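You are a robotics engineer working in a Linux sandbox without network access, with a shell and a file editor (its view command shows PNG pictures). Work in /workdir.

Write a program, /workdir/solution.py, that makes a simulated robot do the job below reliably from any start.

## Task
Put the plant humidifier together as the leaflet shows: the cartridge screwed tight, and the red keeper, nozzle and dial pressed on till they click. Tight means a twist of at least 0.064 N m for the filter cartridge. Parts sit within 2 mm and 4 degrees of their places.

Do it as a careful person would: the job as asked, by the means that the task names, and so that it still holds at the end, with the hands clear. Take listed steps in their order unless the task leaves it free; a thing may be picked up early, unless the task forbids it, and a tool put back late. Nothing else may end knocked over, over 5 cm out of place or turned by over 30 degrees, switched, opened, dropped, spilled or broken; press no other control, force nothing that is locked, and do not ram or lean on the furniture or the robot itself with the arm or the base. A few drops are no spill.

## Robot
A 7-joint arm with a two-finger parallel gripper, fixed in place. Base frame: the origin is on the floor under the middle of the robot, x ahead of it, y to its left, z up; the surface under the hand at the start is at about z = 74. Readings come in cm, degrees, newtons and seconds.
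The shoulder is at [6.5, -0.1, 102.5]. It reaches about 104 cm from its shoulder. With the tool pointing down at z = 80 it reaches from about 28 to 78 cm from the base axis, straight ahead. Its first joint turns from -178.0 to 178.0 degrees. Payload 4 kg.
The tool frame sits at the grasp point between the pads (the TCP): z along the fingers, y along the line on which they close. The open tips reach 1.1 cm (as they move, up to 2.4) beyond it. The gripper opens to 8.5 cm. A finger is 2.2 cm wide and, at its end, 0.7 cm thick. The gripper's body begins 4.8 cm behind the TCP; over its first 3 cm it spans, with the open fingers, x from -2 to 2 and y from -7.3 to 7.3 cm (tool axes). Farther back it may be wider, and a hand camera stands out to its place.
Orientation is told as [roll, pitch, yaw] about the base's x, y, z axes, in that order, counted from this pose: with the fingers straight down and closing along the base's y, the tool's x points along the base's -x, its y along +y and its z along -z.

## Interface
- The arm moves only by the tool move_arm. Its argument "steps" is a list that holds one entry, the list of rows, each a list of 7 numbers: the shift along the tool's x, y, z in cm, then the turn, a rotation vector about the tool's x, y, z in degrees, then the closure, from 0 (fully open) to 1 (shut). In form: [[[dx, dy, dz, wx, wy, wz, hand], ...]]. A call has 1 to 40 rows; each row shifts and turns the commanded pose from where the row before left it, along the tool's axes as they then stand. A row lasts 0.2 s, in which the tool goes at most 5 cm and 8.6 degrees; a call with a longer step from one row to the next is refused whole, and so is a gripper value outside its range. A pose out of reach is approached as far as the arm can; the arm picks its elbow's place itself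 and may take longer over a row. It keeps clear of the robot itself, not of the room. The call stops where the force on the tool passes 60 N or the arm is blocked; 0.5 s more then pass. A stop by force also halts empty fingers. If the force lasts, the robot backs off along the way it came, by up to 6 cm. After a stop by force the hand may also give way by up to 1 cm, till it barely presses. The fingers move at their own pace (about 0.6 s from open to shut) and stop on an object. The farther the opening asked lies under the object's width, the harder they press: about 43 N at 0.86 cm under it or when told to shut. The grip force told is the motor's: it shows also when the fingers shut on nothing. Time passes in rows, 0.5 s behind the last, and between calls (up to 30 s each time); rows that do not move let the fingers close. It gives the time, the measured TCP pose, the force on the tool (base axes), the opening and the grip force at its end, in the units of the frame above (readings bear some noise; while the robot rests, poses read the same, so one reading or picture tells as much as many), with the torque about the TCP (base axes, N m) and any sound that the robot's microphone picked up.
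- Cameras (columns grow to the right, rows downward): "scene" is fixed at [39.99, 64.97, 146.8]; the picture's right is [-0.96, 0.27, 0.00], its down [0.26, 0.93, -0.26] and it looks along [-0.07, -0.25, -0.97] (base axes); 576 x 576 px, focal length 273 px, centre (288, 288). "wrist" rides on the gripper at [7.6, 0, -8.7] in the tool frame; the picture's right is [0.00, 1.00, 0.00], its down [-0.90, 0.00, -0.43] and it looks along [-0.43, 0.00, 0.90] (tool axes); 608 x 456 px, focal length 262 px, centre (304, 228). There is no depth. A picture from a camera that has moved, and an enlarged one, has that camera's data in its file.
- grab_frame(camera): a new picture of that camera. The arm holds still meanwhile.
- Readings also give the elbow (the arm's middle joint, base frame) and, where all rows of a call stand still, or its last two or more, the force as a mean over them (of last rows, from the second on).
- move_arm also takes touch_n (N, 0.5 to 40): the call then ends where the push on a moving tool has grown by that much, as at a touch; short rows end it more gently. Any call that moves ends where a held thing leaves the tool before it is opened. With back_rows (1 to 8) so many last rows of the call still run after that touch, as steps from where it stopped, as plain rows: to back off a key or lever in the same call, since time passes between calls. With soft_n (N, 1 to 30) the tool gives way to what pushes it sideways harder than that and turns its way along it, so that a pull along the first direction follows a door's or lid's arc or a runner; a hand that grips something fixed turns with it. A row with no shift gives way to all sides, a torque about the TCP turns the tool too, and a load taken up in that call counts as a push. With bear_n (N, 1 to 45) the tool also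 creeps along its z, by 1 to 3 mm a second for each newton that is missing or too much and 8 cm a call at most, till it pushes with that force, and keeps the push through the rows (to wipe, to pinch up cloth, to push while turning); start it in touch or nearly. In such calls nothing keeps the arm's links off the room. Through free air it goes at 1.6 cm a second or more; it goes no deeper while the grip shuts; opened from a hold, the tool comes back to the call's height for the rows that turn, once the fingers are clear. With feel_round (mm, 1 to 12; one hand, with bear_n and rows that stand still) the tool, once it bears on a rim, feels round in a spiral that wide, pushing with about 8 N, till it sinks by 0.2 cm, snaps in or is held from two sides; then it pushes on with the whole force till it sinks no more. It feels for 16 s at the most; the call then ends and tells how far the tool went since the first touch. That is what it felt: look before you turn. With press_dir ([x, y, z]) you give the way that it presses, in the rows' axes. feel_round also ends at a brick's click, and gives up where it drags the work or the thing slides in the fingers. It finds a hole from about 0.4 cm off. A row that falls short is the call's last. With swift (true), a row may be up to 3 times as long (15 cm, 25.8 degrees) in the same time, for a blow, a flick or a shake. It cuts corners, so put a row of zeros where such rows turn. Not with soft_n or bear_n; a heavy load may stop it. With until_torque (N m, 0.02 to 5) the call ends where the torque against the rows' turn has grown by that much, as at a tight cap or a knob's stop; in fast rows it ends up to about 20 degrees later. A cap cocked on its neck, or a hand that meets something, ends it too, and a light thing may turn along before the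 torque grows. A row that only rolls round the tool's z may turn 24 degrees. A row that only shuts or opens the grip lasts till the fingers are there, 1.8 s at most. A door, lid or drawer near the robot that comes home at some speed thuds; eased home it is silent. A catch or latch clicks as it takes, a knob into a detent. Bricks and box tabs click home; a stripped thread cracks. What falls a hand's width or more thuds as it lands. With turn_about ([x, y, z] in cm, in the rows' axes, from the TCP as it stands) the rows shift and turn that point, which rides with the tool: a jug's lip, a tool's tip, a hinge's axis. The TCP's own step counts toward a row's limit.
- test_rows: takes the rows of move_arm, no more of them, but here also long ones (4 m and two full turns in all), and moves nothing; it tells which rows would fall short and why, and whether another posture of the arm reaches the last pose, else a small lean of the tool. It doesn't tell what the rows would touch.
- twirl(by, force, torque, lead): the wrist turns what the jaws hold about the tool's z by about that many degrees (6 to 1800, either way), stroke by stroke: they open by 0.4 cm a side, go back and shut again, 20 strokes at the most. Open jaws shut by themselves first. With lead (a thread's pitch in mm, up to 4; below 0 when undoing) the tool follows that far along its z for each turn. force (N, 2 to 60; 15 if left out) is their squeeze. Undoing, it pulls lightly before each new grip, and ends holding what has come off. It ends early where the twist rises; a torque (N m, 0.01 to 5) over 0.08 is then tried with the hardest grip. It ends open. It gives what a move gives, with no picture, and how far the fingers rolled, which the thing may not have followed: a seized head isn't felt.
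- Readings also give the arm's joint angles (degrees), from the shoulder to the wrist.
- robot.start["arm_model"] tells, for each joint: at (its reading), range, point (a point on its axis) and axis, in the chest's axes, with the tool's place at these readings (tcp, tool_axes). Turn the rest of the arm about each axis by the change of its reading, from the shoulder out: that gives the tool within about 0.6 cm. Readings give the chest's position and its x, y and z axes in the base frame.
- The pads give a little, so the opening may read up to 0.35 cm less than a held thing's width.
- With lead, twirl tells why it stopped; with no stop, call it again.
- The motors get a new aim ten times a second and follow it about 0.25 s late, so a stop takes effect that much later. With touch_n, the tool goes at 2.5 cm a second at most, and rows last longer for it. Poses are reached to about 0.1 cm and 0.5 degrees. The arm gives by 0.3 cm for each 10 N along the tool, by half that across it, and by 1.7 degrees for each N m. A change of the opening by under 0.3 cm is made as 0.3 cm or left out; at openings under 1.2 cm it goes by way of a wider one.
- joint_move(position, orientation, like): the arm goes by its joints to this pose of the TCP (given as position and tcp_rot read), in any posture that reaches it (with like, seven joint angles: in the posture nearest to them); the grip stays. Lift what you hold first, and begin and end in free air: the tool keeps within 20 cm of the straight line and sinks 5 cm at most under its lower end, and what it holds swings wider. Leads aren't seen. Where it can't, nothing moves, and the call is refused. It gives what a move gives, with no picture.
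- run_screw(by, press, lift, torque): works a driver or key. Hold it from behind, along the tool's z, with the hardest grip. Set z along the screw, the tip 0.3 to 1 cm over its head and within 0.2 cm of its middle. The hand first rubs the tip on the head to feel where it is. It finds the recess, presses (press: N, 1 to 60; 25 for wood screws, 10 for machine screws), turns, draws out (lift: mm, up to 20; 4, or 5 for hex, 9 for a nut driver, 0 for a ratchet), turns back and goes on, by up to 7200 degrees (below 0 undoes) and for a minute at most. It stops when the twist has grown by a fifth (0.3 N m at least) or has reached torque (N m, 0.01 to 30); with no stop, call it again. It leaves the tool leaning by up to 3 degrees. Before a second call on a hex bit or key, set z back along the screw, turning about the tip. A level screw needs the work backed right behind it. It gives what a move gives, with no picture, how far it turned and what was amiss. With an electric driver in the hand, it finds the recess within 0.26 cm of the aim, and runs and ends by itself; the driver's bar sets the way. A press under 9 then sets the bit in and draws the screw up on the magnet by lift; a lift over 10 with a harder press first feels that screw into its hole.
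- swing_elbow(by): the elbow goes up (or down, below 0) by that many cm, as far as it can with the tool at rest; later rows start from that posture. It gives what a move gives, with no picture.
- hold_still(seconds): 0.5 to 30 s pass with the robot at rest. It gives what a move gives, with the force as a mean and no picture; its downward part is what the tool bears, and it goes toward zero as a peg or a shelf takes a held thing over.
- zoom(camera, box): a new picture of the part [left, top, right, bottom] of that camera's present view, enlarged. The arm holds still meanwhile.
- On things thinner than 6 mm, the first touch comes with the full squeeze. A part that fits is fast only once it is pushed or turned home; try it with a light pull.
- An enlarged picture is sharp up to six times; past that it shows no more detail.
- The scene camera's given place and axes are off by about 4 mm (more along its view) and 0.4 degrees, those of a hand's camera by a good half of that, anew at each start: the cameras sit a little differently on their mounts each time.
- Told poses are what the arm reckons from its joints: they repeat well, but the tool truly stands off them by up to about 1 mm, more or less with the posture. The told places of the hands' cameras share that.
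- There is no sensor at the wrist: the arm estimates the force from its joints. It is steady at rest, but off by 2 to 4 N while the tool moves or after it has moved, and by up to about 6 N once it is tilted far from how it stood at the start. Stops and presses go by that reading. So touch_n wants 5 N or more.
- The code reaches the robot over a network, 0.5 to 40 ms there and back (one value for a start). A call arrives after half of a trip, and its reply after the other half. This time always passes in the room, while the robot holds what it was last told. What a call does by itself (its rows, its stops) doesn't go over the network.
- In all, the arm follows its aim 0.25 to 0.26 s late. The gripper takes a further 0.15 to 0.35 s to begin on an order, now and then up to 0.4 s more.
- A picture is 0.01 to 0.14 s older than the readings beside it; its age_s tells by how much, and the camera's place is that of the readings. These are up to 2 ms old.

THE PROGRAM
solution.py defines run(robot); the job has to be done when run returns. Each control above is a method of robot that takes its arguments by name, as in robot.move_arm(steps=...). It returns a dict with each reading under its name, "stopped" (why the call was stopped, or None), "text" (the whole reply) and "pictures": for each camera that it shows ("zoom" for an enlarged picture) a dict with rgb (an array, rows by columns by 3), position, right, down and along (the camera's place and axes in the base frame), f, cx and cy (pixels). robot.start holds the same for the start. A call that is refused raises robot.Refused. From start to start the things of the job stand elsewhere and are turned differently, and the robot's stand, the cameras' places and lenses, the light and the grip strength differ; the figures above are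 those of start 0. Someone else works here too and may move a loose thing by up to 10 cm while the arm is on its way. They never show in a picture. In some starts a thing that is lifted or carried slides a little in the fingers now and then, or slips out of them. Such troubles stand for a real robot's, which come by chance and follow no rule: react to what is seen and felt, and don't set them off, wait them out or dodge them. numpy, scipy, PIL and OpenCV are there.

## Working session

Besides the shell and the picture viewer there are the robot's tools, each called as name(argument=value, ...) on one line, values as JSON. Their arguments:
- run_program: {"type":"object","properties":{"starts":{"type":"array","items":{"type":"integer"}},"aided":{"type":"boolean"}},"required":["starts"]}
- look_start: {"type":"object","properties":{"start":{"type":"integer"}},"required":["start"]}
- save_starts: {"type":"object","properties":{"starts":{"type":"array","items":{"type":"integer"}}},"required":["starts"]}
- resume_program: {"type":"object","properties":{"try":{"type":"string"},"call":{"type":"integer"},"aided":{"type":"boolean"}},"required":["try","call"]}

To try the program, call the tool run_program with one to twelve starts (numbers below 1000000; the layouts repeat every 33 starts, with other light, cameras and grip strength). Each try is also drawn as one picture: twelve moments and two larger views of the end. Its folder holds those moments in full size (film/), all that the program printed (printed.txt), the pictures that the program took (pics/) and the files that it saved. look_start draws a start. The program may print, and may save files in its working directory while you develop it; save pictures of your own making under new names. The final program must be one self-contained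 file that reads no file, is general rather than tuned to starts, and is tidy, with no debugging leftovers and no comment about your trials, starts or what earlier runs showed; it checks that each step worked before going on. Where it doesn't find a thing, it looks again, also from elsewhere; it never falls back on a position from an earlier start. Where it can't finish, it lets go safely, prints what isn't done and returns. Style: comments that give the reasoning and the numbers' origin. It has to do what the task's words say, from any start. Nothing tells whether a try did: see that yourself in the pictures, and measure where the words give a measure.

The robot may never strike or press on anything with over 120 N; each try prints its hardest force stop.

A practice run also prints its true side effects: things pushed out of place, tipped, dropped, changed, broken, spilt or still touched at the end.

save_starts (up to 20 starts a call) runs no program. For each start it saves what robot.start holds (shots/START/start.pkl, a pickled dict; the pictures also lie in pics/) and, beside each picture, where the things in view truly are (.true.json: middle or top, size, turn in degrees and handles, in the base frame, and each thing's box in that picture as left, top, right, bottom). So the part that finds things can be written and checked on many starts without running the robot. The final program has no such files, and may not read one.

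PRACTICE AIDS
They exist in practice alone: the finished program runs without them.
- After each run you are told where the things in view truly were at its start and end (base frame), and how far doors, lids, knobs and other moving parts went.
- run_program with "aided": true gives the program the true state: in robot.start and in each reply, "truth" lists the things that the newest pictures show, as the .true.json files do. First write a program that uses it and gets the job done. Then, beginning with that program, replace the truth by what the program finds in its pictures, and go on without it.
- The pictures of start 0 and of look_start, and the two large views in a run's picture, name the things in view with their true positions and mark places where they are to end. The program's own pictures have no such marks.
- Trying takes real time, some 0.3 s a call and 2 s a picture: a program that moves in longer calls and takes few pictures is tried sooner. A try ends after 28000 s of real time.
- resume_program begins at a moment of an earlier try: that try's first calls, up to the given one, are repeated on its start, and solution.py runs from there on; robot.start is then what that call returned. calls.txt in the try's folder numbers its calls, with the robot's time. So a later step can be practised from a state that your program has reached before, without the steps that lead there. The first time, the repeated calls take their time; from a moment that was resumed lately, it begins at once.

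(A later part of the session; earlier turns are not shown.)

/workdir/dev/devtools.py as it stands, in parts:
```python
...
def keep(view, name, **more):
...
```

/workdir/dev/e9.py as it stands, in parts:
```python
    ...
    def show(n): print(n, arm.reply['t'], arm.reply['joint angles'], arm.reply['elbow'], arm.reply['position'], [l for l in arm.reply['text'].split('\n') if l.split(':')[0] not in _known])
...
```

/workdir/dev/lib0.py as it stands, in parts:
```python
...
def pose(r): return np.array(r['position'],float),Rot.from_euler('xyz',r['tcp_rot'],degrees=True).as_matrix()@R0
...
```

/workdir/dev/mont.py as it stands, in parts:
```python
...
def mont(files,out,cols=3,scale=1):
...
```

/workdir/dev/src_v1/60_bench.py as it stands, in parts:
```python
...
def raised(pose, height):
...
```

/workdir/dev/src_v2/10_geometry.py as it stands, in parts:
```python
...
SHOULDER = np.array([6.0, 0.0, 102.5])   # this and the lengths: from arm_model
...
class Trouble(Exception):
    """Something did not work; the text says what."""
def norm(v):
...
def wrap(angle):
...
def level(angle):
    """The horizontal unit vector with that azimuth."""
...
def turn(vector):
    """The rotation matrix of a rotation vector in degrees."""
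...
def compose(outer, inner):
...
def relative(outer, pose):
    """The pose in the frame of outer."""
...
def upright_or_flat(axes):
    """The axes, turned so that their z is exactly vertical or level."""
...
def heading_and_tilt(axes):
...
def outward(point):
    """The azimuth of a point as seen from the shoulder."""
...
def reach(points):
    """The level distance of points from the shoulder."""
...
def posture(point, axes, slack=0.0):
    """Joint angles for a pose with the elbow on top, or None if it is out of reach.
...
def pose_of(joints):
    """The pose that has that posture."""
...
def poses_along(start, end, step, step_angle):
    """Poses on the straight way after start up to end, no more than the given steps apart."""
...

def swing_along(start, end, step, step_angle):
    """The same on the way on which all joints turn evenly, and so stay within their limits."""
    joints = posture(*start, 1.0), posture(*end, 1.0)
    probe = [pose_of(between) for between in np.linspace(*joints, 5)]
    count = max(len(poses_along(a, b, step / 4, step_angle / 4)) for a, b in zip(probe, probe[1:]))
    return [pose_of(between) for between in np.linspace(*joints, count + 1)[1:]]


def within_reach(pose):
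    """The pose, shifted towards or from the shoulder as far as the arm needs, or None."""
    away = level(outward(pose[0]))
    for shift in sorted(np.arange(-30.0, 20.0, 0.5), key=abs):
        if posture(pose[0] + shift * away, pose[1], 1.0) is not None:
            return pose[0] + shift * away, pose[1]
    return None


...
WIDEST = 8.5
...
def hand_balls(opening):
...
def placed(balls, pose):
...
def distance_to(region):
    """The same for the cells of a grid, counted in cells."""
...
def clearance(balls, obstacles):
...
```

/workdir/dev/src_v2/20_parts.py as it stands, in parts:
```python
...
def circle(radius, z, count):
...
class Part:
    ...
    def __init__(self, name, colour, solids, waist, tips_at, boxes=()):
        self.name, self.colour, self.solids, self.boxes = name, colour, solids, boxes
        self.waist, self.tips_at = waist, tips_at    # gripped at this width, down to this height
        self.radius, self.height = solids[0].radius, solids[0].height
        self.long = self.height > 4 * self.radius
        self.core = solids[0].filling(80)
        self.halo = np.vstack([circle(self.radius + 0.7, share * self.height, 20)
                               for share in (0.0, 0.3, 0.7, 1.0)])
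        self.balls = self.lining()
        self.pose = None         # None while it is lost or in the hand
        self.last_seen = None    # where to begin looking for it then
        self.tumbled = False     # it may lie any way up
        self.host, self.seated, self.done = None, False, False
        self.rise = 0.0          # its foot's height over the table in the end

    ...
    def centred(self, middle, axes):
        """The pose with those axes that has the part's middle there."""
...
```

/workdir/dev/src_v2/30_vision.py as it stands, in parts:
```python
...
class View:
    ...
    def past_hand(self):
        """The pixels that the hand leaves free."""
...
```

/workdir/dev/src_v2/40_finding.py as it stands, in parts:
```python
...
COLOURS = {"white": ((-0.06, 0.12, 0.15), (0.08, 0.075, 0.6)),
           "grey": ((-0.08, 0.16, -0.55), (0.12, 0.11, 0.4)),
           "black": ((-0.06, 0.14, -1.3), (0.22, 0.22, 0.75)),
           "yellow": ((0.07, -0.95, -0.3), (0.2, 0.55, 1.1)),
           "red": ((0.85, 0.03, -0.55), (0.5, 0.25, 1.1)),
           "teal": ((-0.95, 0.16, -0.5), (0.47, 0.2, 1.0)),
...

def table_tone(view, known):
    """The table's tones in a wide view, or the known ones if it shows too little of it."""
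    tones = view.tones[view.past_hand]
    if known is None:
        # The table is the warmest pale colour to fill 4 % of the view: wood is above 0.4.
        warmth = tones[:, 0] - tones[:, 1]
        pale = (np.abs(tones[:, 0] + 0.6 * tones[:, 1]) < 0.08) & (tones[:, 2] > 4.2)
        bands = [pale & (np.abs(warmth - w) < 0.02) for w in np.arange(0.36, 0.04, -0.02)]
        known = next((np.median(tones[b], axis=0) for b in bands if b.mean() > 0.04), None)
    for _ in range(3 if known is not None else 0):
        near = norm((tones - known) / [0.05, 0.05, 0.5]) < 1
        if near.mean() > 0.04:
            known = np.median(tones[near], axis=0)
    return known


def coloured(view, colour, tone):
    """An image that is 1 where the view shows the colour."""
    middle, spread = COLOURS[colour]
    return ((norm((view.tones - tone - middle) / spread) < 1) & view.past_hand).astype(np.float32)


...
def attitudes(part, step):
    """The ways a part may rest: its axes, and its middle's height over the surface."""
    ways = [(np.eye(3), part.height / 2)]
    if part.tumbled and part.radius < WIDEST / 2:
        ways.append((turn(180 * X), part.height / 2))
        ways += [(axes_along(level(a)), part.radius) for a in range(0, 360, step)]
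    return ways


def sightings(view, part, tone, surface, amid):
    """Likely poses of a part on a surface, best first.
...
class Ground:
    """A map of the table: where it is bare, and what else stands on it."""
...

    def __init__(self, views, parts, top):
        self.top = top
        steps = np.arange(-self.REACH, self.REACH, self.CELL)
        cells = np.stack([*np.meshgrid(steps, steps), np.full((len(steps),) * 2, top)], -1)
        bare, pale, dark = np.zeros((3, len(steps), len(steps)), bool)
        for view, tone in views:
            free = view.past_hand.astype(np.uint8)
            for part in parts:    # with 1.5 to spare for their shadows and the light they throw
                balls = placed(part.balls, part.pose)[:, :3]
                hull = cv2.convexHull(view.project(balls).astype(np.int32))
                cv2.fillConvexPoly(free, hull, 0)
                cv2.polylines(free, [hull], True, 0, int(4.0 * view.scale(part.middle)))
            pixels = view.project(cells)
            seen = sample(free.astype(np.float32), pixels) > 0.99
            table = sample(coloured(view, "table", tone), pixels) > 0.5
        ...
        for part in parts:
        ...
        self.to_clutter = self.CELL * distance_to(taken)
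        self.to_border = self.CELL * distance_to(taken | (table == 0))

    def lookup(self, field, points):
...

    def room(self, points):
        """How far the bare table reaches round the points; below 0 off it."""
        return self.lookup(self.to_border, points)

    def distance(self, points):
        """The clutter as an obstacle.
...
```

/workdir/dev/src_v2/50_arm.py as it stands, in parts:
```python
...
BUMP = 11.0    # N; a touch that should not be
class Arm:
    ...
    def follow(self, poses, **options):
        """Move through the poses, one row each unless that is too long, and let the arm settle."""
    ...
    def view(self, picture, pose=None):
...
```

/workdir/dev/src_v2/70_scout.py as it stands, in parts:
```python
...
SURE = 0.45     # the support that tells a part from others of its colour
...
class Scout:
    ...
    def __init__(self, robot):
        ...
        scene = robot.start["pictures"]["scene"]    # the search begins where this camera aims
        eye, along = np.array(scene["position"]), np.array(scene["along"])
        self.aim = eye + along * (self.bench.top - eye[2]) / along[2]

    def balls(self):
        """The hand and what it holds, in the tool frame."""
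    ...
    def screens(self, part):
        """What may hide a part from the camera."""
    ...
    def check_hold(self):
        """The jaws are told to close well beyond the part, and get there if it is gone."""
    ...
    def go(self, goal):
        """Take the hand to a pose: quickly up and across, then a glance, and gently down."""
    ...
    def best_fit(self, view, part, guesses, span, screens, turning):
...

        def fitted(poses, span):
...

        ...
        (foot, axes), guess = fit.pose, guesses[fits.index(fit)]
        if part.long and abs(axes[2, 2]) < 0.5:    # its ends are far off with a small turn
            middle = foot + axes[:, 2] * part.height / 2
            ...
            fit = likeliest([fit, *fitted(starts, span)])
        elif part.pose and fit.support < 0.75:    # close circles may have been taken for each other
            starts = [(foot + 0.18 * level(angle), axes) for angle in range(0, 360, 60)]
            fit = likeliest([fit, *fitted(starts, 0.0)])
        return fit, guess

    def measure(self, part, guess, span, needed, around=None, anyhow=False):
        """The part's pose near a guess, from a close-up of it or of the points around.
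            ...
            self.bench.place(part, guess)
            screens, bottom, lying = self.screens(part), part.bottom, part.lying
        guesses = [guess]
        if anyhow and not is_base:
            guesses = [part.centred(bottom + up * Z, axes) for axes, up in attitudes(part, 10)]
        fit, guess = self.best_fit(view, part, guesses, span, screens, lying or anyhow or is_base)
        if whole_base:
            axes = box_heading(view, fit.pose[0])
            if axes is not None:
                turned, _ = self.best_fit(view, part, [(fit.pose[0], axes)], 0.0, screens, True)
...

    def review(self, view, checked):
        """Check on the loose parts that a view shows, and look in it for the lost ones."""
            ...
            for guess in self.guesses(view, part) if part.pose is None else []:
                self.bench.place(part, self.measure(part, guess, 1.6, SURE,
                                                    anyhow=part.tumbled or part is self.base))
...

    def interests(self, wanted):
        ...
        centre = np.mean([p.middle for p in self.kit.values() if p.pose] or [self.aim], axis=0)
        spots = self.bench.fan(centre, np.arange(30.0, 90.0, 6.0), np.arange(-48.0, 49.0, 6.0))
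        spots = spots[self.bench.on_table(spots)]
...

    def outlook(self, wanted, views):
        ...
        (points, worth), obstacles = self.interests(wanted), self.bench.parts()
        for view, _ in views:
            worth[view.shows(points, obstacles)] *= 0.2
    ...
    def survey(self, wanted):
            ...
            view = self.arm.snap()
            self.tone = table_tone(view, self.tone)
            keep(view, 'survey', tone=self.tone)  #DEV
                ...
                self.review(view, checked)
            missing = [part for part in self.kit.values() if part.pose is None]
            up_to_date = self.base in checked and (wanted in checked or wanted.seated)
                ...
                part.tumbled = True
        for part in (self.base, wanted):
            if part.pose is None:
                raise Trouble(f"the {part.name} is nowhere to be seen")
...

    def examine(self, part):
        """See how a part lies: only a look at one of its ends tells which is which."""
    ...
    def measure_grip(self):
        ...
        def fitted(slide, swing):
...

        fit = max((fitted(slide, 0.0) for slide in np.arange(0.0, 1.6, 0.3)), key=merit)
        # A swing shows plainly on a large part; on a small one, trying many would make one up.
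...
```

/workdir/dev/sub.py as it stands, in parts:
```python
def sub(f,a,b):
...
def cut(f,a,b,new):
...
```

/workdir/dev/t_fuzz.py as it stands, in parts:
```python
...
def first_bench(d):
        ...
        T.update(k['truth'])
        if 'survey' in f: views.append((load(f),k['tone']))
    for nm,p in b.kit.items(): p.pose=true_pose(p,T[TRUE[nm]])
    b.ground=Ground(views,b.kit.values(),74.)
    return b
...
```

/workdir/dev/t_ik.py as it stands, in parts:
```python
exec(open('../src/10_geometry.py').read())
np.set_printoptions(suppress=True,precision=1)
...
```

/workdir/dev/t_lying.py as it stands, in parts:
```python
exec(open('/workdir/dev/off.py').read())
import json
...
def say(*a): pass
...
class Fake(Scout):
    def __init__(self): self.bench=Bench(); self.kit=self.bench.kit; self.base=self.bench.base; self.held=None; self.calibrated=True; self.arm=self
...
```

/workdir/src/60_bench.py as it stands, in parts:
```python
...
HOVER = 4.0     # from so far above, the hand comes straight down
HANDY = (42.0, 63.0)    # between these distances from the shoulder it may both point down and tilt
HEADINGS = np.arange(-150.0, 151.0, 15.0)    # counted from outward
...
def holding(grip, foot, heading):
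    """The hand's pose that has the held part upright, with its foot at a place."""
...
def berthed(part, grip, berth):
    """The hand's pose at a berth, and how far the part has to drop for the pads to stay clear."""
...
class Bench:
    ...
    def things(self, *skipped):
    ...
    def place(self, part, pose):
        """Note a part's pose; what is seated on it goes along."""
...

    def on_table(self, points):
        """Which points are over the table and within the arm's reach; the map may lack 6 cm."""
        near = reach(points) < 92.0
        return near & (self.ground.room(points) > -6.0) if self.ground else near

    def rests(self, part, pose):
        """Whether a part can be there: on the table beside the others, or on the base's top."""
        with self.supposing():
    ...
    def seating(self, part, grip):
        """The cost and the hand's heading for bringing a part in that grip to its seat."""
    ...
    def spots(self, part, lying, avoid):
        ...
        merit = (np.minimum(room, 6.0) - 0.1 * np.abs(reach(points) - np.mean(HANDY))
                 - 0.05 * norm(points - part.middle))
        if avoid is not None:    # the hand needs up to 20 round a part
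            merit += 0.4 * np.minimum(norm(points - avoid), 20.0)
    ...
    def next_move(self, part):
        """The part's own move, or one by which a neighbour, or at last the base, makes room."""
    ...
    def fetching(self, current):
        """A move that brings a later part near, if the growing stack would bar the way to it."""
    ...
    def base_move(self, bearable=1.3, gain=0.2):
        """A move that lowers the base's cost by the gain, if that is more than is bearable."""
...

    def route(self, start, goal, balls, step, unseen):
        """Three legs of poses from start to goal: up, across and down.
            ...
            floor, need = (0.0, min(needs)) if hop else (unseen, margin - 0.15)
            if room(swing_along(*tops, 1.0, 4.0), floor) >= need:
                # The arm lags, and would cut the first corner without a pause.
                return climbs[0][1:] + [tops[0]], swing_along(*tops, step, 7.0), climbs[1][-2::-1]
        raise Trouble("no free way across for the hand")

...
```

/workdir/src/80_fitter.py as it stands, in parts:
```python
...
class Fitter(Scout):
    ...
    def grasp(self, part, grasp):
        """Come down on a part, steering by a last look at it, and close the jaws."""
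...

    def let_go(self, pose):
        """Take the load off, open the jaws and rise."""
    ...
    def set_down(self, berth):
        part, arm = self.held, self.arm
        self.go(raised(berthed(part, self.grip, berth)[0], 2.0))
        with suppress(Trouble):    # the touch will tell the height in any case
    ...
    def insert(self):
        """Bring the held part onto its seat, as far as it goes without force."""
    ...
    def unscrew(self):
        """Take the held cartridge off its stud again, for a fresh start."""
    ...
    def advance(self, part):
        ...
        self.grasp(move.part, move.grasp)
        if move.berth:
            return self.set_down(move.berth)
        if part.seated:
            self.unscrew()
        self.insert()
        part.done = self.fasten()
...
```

```bash
cd /workdir && cp -r src dev/src_v3 && cat > /tmp/ed1.py <<'E'
import sys; sys.path.insert(0,'/workdir/dev')
from sub import *
# --- table tone
cut('40_finding.py','def table_tone(view, known):','def coloured(','''def alike(tones, tone):
    """Which tones are as near to one as those of an evenly lit surface are."""
    return norm((tones - tone) / [0.05, 0.05, 0.5]) < 1


def table_tone(view, parts, top):
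    """Of a wide view's four commonest tones, the one amid which most of the parts show."""
    rest, common = view.tones[view.past_hand][::16], []
    while len(rest) and len(common) < 4:
        patches = alike(rest, rest[::50, None])
        common.append(np.median(rest[patches[np.argmax(patches.sum(axis=1))]], axis=0))
        rest = rest[norm((rest - common[-1]) / COLOURS["table"][1]) > 1]
    return max(common, key=lambda tone: sum(bool(sightings(view, part, tone, top, "table"))
                                            for part in parts))


def retoned(view, tone):
    """The table's tone as this view shows it, if the table fills 4 % of it."""
    tones = view.tones[view.past_hand]
    for _ in range(3):
        near = alike(tones, tone)
        if near.mean() > 0.04:
            tone = np.median(tones[near], axis=0)
    return tone


''')
sub('40_finding.py','def __init__(self, views, parts, top):','def __init__(self, views, tone, parts, top):')
sub('40_finding.py','''        for view, tone in views:
            free = view.past_hand.astype(np.uint8)
''','''        for view in views:
            free, tone = view.past_hand.astype(np.uint8), retoned(view, tone)
''')
sub('40_finding.py','''        self.to_border = self.CELL * distance_to(taken | (table == 0))
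''','''        self.to_edge = self.CELL * distance_to(table == 0)
''')
sub('40_finding.py','''    def room(self, points):
        """How far the bare table reaches round the points; below 0 off it."""
        return self.lookup(self.to_border, points)
''','''    def inland(self, points):
        """How far the points are from the table's edge; below 0 beyond it."""
        return self.lookup(self.to_edge, points)

    def room(self, points):
        """How far the bare table reaches round the points."""
        return np.minimum(self.inland(points), self.lookup(self.to_clutter, points))
''')
sub('40_finding.py','if part.tumbled and part.radius < WIDEST / 2:','if part.tumbled and part.rolls:')
sub('20_parts.py','''        self.long = self.height > 4 * self.radius
''','''        self.long = self.height > 4 * self.radius
        self.rolls = self.radius < 4.0    # the wider ones land flat if they fall
''')
# --- bench
sub('60_bench.py','''HANDY = (42.0, 63.0)''','''INLAND = 14.0   # a small part that falls a hand's length may bounce and roll so far
HANDY = (42.0, 63.0)''')
cut('60_bench.py','    def on_table(self, points):','    def rests(','''    def on_table(self, points):
        """Which points are on the free table and within the arm's reach; the map may lack 6 cm."""
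        near, ground = reach(points) < 92.0, self.ground
        return near & (ground.inland(points) > -6.0) & (ground.distance(points) > 0) if ground else near

''')
sub('60_bench.py','''                 - 0.05 * norm(points - part.middle))''','''                 - 0.05 * norm(points - part.middle)
                 + 0.25 * np.minimum(self.ground.inland(points), INLAND))''')
sub('60_bench.py','''    def route(self, start''','''    def inward(self, start, balls):
        """A low way from near the table's edge, for a part that would roll off it in a fall."""
        way, inland, obstacles = [start], self.ground.inland, self.things()
        while inland(way[-1][0]) < INLAND and way[-1][0][2] < start[0][2] + HOVER + 1.0:
            point, axes = way[-1]
            steps = [(point + 1.5 * level(angle), axes) for angle in range(0, 360, 30)]
            steps = [pose for pose in steps if len(way) > 1 and inland(pose[0]) > inland(point) + 0.6
                     and posture(*pose) is not None and clearance(placed(balls, pose), obstacles) > 1.0]
            way.append(max(steps, key=lambda pose: inland(pose[0]), default=raised(way[-1], 1.5)))
        return way[1:]

    def route(self, start''')
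# --- scout
sub('70_scout.py','''        eye, along = np.array(scene["position"]), np.array(scene["along"])
        self.aim = eye + along * (self.bench.top - eye[2]) / along[2]
''','''        self.aim = np.array(scene["position"]) + 75.0 * np.array(scene["along"])
''')
cut('70_scout.py','''        if part.long and abs(axes[2, 2]) < 0.5:''','''            starts = [(foot + 0.18''','''        if part.pose and fit.support < 0.75:    # close circles may have been taken for each other
''')
sub('70_scout.py','''            screens, bottom, lying = self.screens(part), part.bottom, part.lying
''','''            screens, bottom, middle, lying = self.screens(part), part.bottom, part.middle, part.lying
''')
sub('70_scout.py','''for axes, up in attitudes(part, 10)]
''','''for axes, up in attitudes(part, 10)]
        if part.long and lying:    # its ends are far off with a small turn
            guesses += [part.centred(middle, turn(Z * (end + angle)) @ guess[1])
                        for end in (0, 180)[:1 + anyhow] for angle in range(-8, 9, 2)]
''')
sub('70_scout.py','''    def review(self, view, checked):''','''    def review(self, view, checked, needed):''')
sub('70_scout.py','''self.measure(part, guess, 1.6, SURE,''','''self.measure(part, guess, 1.6, needed,''')
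sub('70_scout.py','np.arange(-48.0, 49.0, 6.0))','np.arange(-78.0, 79.0, 6.0))')
sub('70_scout.py','        for view, _ in views:','        for view in views:')
cut('70_scout.py','''            self.tone = table_tone(view, self.tone)''','''            missing = [part''','''            if self.bench.ground or self.base.pose:
                self.tone = retoned(view, self.tone)
            else:
                self.tone = table_tone(view, self.kit.values(), self.bench.top)
            keep(view, 'survey', tone=self.tone)  #DEV
            say('  station', outward(view.eye), norm((view.eye - SHOULDER)[:2]), wrap(heading_and_tilt(self.arm.pose[1])[0] - outward(view.eye)), 'missing', [p.name for p in self.kit.values() if not p.pose])  #DEV
            # A stranger of like shape comes near SURE, so the first views ask for more.
            self.review(view, checked, SURE + max(0.0, 0.12 - 0.03 * len(views)))
            views.append(view)
''')
cut('70_scout.py','''        for part in (self.base, wanted):
            if part.pose is None:''','''    def examine(''','''        for part in missing:
            if part in (self.base, wanted) or not self.bench.ground:
                raise Trouble(f"the {part.name} is nowhere to be seen")
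        if not self.bench.ground:
            self.bench.ground = Ground(views, self.tone, self.kit.values(), self.bench.top)

''')
sub('70_scout.py','''        fit = max((fitted(slide, 0.0) for slide in np.arange(0.0, 1.6, 0.3)), key=merit)''','''        slides = np.arange(0.0, 3.7 if part.long else 1.6, 0.3)    # till it would leave the pads
        fit = max((fitted(slide, 0.0) for slide in slides), key=merit)''')
# --- fitter
sub('80_fitter.py','self.go(raised(berthed(part, self.grip, berth)[0], 2.0))','self.go(raised(berthed(part, self.grip, berth)[0], HOVER if part.long else 2.0))')
sub('80_fitter.py','''        if move.berth:
            return self.set_down(move.berth)
        if part.seated:
            self.unscrew()
''','''        if move.part.seated:
            self.unscrew()
        elif move.part.rolls:
            self.draw_in()
        if move.berth:
            return self.set_down(move.berth)
''')
sub('80_fitter.py','''    def let_go(self, pose):''','''    def draw_in(self):
        """Take the held part away from the table's edge before it is lifted high."""
        way = self.bench.inward(self.arm.pose, self.balls())
        say('  inward', len(way), self.bench.ground.inland(self.arm.pose[0]), way and self.bench.ground.inland(way[-1][0]), way and way[-1][0] - self.arm.pose[0])  #DEV
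        if way:
            self.arm.follow(way, touch_n=BUMP)
            self.check_hold()

    def let_go(self, pose):''')
E
python3 /tmp/ed1.py && dev/build.sh && sed -i "s/views.append((load(f),k\['tone'\]))/views.append(load(f)); tone=k['tone']/; s/Ground(views,b.kit.values(),74.)/Ground(views,tone,b.kit.values(),74.)/" dev/t_fuzz.py && python3 dev/t_lying.py; sed -n 30,60p dev/t_fuzz.py
```

```text
NO ATTR view __dict__ 2149
[(array([67.52, 47.18, 75.38]), np.float64(29.999999999999996)), (array([28.59, 92.05, 75.38]), np.float64(-135.0)), (array([44.02, 50.63, 81.5 ]), np.float64(0.0)), (array([36.53, 38.85, 81.5 ]), np.float64(0.0)), (array([71.19, 49.29, 75.38]), np.float64(29.999999999999996))]
379   sup 0.61 ev 110 [67.35 47.31 75.38] az 34.1 z 0.0 [0.86 0.  ]
386   sup 0.52 ev 41 [67.4  47.23 75.38] az 33.8 z 0.0 [0.85 0.  ]
396   sup 0.49 ev 21 [67.9  47.84 75.38] az 34.1 z 0.0 [0.8 0. ]
404   sup 0.51 ev 35 [67.43 47.24 75.38] az 33.8 z 0.0 [0.81 0.  ]
415   sup 0.54 ev 57 [67.63 47.67 75.38] az 34.2 z 0.0 [0.88 0.  ]
423   sup 0.48 ev 13 [67.38 47.24 75.38] az 33.9 z 0.0 [0.83 0.  ]
430   sup 0.53 ev 55 [67.63 47.66 75.38] az 34.2 z 0.0 [0.85 0.  ]
438   sup 0.48 ev 10 [67.43 47.24 75.38] az 34.0 z 0.0 [0.8 0. ]
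                goal,drop=berthed(p,grip,move.berth); b.route(move.grasp.hand,raised(goal,2),balls,2.,0)
                foot,axes=compose(goal,grip); b.place(p,(foot-drop*Z,upright_or_flat(axes))); log.append(p.name[:4]+'>')
            else:
                h=b.seating(p,grip)[1]; goal=holding(grip,p.mouth+1.2*Z,h); b.route(move.grasp.hand,goal,balls,2.,0)
                b.place(p,(p.seat,np.eye(3))); p.seated=p.done=True; goal=holding(grip,p.seat,h)
            b.route(raised(goal,HOVER),hand,hand_balls(p.waist+ROOM),3.5,0)
            if part.done: break
        else: raise Trouble('loop '+part.name)
    return log
if __name__=='__main__':
  for d in sys.argv[2:]:
    b=first_bench(d); poses={n:p.pose for n,p in b.kit.items()}
    for j,victim in enumerate(['cartridge','dial','nozzle','pipe','lid','tank','keeper','float ring','dial','cartridge']):
        rng=np.random.default_rng([int(sys.argv[1]),j,int(d.split('start')[1])])
        for n,p in b.kit.items(): p.pose=poses[n]; p.seated=p.done=False
        t=time.time()
        try: r=' '.join(play(b,rng,victim))
        except Trouble as e: r='FAIL %s | %s'%(e,{n:(round(reach(p.middle)),round(norm((p.middle-b.base.pose[0])[:2]))) for n,p in b.kit.items() if p.pose and not p.seated and b.base.pose})
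        print(d[5:],j,victim,r,'%.0fs'%(time.time()-t),flush=True)
```

```bash
cd /workdir && cat > dev/t_carry.py <<'E'
import sys; argv=sys.argv; sys.argv=argv[:1]
exec(open('/workdir/dev/t_fuzz.py').read().split("if __name__")[0])
ims=[]
for d in argv[1:]:
    b=first_bench(d); g=b.ground
    im=np.zeros((*g.to_edge.shape,3),np.uint8); im[g.to_edge>0]=(200,200,190); im[g.to_edge>INLAND]=(225,225,215); im[g.to_clutter<0]=(90,90,90)
    K=3; im=cv2.resize(im,None,fx=K,fy=K,interpolation=cv2.INTER_NEAREST); px=lambda p:tuple(int(v) for v in (p[:2]+120)/.5*K)
    for p in b.kit.values(): cv2.circle(im,px(p.middle),int(p.radius*2*K),(0,0,0),1)
    out=[]
    for part in b.steps:
        for i in range(7):
            move=b.base_move() or b.fetching(part) or b.next_move(part)
            p=move.part; grip=relative(move.grasp.hand,p.pose); b.place(p,None); balls=np.vstack([hand_balls(p.waist),placed(p.balls,grip)])
            way=b.inward(move.grasp.hand,balls) if p.rolls else []; start=([move.grasp.hand]+way)[-1]
            if move.berth: goal,drop=berthed(p,grip,move.berth); legs=b.route(start,raised(goal,2),balls,2.,0)
            else: h=b.seating(p,grip)[1]; goal=holding(grip,p.mouth+1.2*Z,h); legs=b.route(start,goal,balls,2.,0)
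            path=[move.grasp.hand,*way,*legs[0],*legs[1],*legs[2]]
            pts=np.array([compose(q,grip)[0]+compose(q,grip)[1][:,2]*p.height/2 for q in path]); hs=np.array([placed(p.balls,compose(q,grip))[:,2].min()-.5-74 for q in path])
            for a,c,hh in zip(pts,pts[1:],hs[1:]): cv2.line(im,px(a),px(c),(0,160,0) if hh<4.6 else (255,140,0) if hh<10 else (255,0,0),2)
            e=g.inland(pts); j=np.argmin(e-np.minimum(hs,12)); out.append('%s %.0f>%.0f(%d) e%.0f/h%.0f'%(p.name[:3],e[0],e[len(way)],len(way),e[j],hs[j]))
            if move.berth: foot,axes=compose(goal,grip); b.place(p,(foot-drop*Z,upright_or_flat(axes)))
            else: b.place(p,(p.seat,np.eye(3))); p.seated=p.done=True; break
    print(d[5:],' | '.join(out),flush=True)
    cv2.circle(im,px(SHOULDER),8,(0,0,255),-1)
    ims.append(im[px(np.array([0,-25]))[1]:px(np.array([0,95]))[1],px(np.array([-10,0]))[0]:px(np.array([100,0]))[0]][::-1])
mont(ims,'/workdir/v/a.png',3,.75)
E
python3 dev/t_carry.py runs/031_start34 runs/031_start37 runs/031_start38 runs/031_start40 runs/031_start45 runs/031_start48
```

```text
031_start34 bas 24>24(0) e22/h13 | flo 14>15(2) e15/h9 | kee 26>26(0) e24/h12 | car 5>14(10) e14/h12 | car 14>14(0) e14/h5 | car 14>14(0) e14/h12 | tan 23>23(0) e22/h8 | pip 7>15(8) e15/h12 | lid 6>6(0) e6/h13 | noz 14>14(0) e14/h13 | dia 14>15(2) e12/h14
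031_start37 flo 7>14(8) e14/h9 | kee 4>15(9) e4/h2 | car 7>15(7) e8/h11 | car 8>15(8) e10/h4 | car 10>14(5) e14/h7 | dia 18>18(0) e13/h8 | tan 19>19(0) e19/h8 | pip 12>15(3) e15/h13 | lid 6>6(0) e6/h13 | noz 3>15(13) e3/h1 | dia 13>15(3) e15/h12
031_start38 flo 6>15(10) e6/h2 | kee 7>14(6) e7/h2 | car 7>12(9) e12/h8 | car 14>14(0) e14/h9 | tan 18>18(0) e18/h8 | pip 13>14(2) e14/h13 | lid 12>12(0) e12/h13 | noz 11>15(4) e15/h13 | dia 14>15(2) e15/h12
031_start40 bas 22>22(0) e18/h2 | flo 4>8(8) e8/h9 | kee 20>20(0) e20/h9 | car 23>23(0) e8/h13 | car 8>15(6) e10/h5 | car 10>15(5) e15/h12 | tan 19>19(0) e18/h8 | pip 10>15(5) e15/h13 | lid 9>9(0) e9/h13 | noz 8>14(7) e14/h13 | dia 11>14(3) e12/h18
031_start45 bas 25>25(0) e25/h2 | flo 15>15(0) e15/h9 | kee 10>14(4) e14/h9 | car 4>15(8) e4/h2 | car 14>15(2) e1/h3 | car 14>14(0) e14/h7 | tan 23>23(0) e23/h8 | pip 6>14(9) e14/h13 | lid 16>16(0) e16/h13 | noz 2>14(10) e2/h1 | dia 3>14(9) e3/h2
031_start48 flo 6>7(5) e7/h9 | kee 7>14(6) e7/h2 | car 6>14(6) e6/h2 | car 16>16(0) e15/h2 | car 16>16(0) e16/h7 | tan 10>10(0) e10/h8 | pip 17>17(0) e17/h13 | lid 9>9(0) e9/h13 | noz 8>14(5) e14/h13 | dia 12>15(3) e15/h12
```

View /workdir/v/a.png

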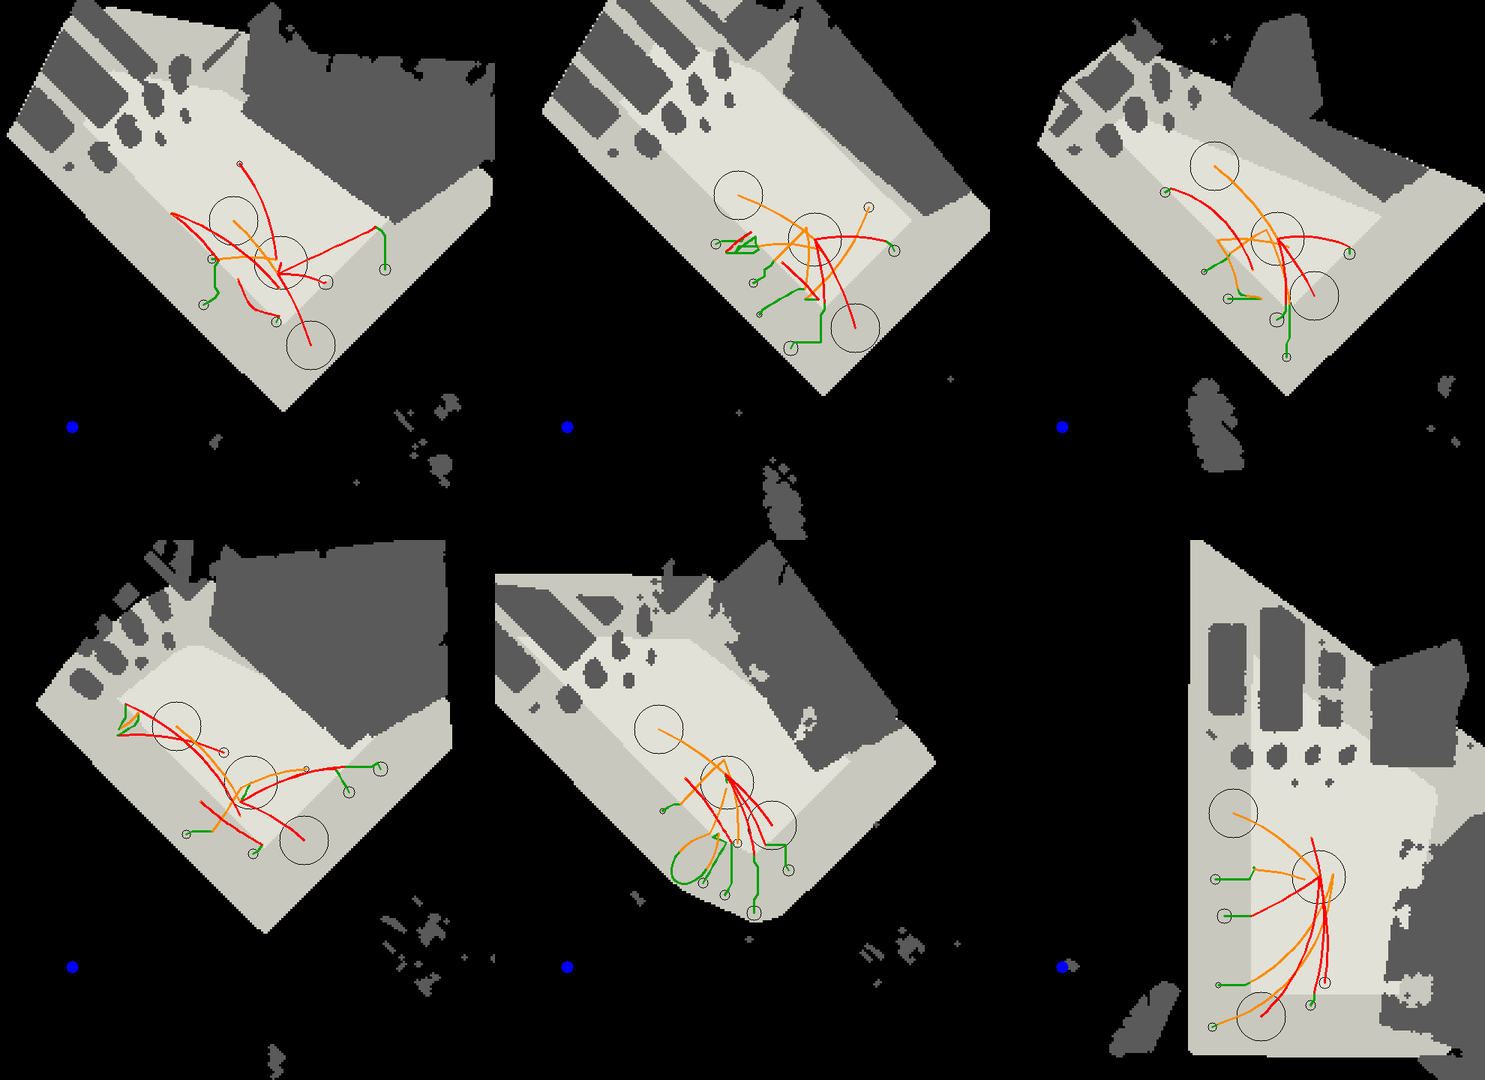

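```bash
cd /workdir && cat > /tmp/ed2.py <<'E'
import sys; sys.path.insert(0,'/workdir/dev')
from sub import *
cut('10_geometry.py','def swing_along(','def within_reach(','''def swing_along(start, end, step, step_angle):
    """The same with the hand turning as evenly turning joints would, within their limits.

    The joints would also take it round in a loop; it does that only where it cannot go straight.
    """
    joints = posture(*start, 1.0), posture(*end, 1.0)
    probe = [pose_of(between) for between in np.linspace(*joints, 5)]
    count = max(len(poses_along(a, b, step / 4, step_angle / 4)) for a, b in zip(probe, probe[1:]))
    loop = [pose_of(between) for between in np.linspace(*joints, count + 1)[1:]]
    line = list(zip(np.linspace(start[0], end[0], count + 1)[1:], (axes for _, axes in loop)))
    return line if all(posture(*pose, 1.0) is not None for pose in line) else loop


''')
sub('60_bench.py','''            if room(swing_along(*tops, 1.0, 4.0), floor) >= need:
                # The arm lags, and would cut the first corner without a pause.
                return climbs[0][1:] + [tops[0]], swing_along(*tops, step, 7.0), climbs[1][-2::-1]
''','''            across = swing_along(*tops, step / 2, 3.5)
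            if room(across, floor) >= need:
                # The arm lags, and would cut the first corner without a pause.
                return climbs[0][1:] + [tops[0]], across[::-2][::-1], climbs[1][-2::-1]
''')
sub('60_bench.py','''        near, ground = reach(points) < 92.0, self.ground
        return near & (ground.inland(points) > -6.0) & (ground.distance(points) > 0) if ground else near
''','''        near = reach(points) < 92.0
        if not self.ground:
            return near
        return near & (self.ground.inland(points) > -6.0) & (self.ground.distance(points) > 0.0)
''')
cut('60_bench.py','''            steps = [(point + 1.5''','''            way.append(max''','''            steps = [(point + 1.5 * level(angle), axes) for angle in range(0, 360, 30)]
            steps = [pose for pose in steps
                     if inland(pose[0]) > inland(point) + 0.6 and posture(*pose) is not None
                     and clearance(placed(balls, pose), obstacles) > 1.0]
''')
sub('60_bench.py','''        way, inland, obstacles = [start], self.ground.inland, self.things()
''','''        way, inland, obstacles = [raised(start, 1.5)], self.ground.inland, self.things()
''')
sub('60_bench.py','''        return way[1:]
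''','''        return way
''')
cut('80_fitter.py','''        if way:
''','''    def let_go''','''        self.arm.follow(way, touch_n=BUMP)
        self.check_hold()

''')
sub('70_scout.py','''            screens, bottom, middle, lying = self.screens(part), part.bottom, part.middle, part.lying
''','''            screens = self.screens(part)
            bottom, middle, lying = part.bottom, part.middle, part.lying
''')
E
python3 /tmp/ed2.py && dev/build.sh && python3 dev/t_carry.py runs/031_start34 runs/031_start37 runs/031_start42 runs/031_start40 runs/031_start45 runs/031_start53; awk 'length>100 && !/#DEV/ {print FILENAME": "FNR}' src/*.py
```

```text
NO ATTR view __dict__ 2158
031_start34 bas 24>24(0) e22/h12 | flo 14>15(2) e15/h9 | kee 26>26(1) e24/h12 | car 5>14(10) e5/h2 | car 14>14(1) e14/h6 | car 14>14(1) e14/h12 | tan 23>23(0) e22/h8 | pip 7>15(8) e15/h12 | lid 6>6(0) e6/h13 | noz 14>14(1) e14/h13 | dia 14>15(2) e15/h17
031_start37 flo 7>14(8) e14/h9 | kee 4>15(9) e4/h2 | car 7>15(7) e8/h11 | car 8>15(8) e10/h4 | car 10>14(5) e14/h7 | dia 18>18(1) e13/h8 | tan 19>19(0) e19/h8 | pip 12>15(3) e15/h13 | lid 6>6(0) e6/h13 | noz 3>15(13) e3/h1 | dia 13>15(3) e15/h15
031_start42 bas 22>22(0) e19/h2 | flo 13>15(2) e15/h9 | kee 13>14(2) e14/h9 | car 6>15(10) e6/h2 | car 14>16(2) e15/h7 | tan 24>24(0) e19/h8 | pip 6>14(7) e14/h13 | lid 13>13(0) e13/h13 | noz 7>15(7) e15/h13 | dia 7>14(7) e12/h17
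031_start40 bas 22>22(0) e18/h2 | flo 4>8(8) e8/h9 | kee 20>20(1) e20/h9 | car 23>23(1) e8/h13 | car 8>15(6) e10/h5 | car 10>15(5) e15/h12 | tan 19>19(0) e18/h8 | pip 10>15(5) e15/h13 | lid 9>9(0) e9/h13 | noz 8>14(7) e14/h13 | dia 11>14(3) e12/h18
031_start45 bas 25>25(0) e25/h2 | flo 15>15(1) e15/h9 | kee 10>14(4) e14/h9 | car 4>15(8) e4/h2 | car 14>15(2) e13/h3 | car 14>14(1) e14/h7 | tan 23>23(0) e23/h8 | pip 6>14(9) e14/h13 | lid 16>16(0) e16/h13 | noz 2>14(10) e2/h1 | dia 3>14(9) e3/h2
031_start53 flo 9>10(5) e10/h12 | kee 12>14(3) e14/h9 | car 21>21(1) e12/h13 | car 12>15(3) e14/h6 | car 14>16(2) e16/h7 | tan 24>24(0) e23/h8 | pip 16>16(1) e16/h13 | lid 12>12(0) e12/h13 | noz 2>14(11) e2/h1 | dia 6>13(10) e10/h15
```

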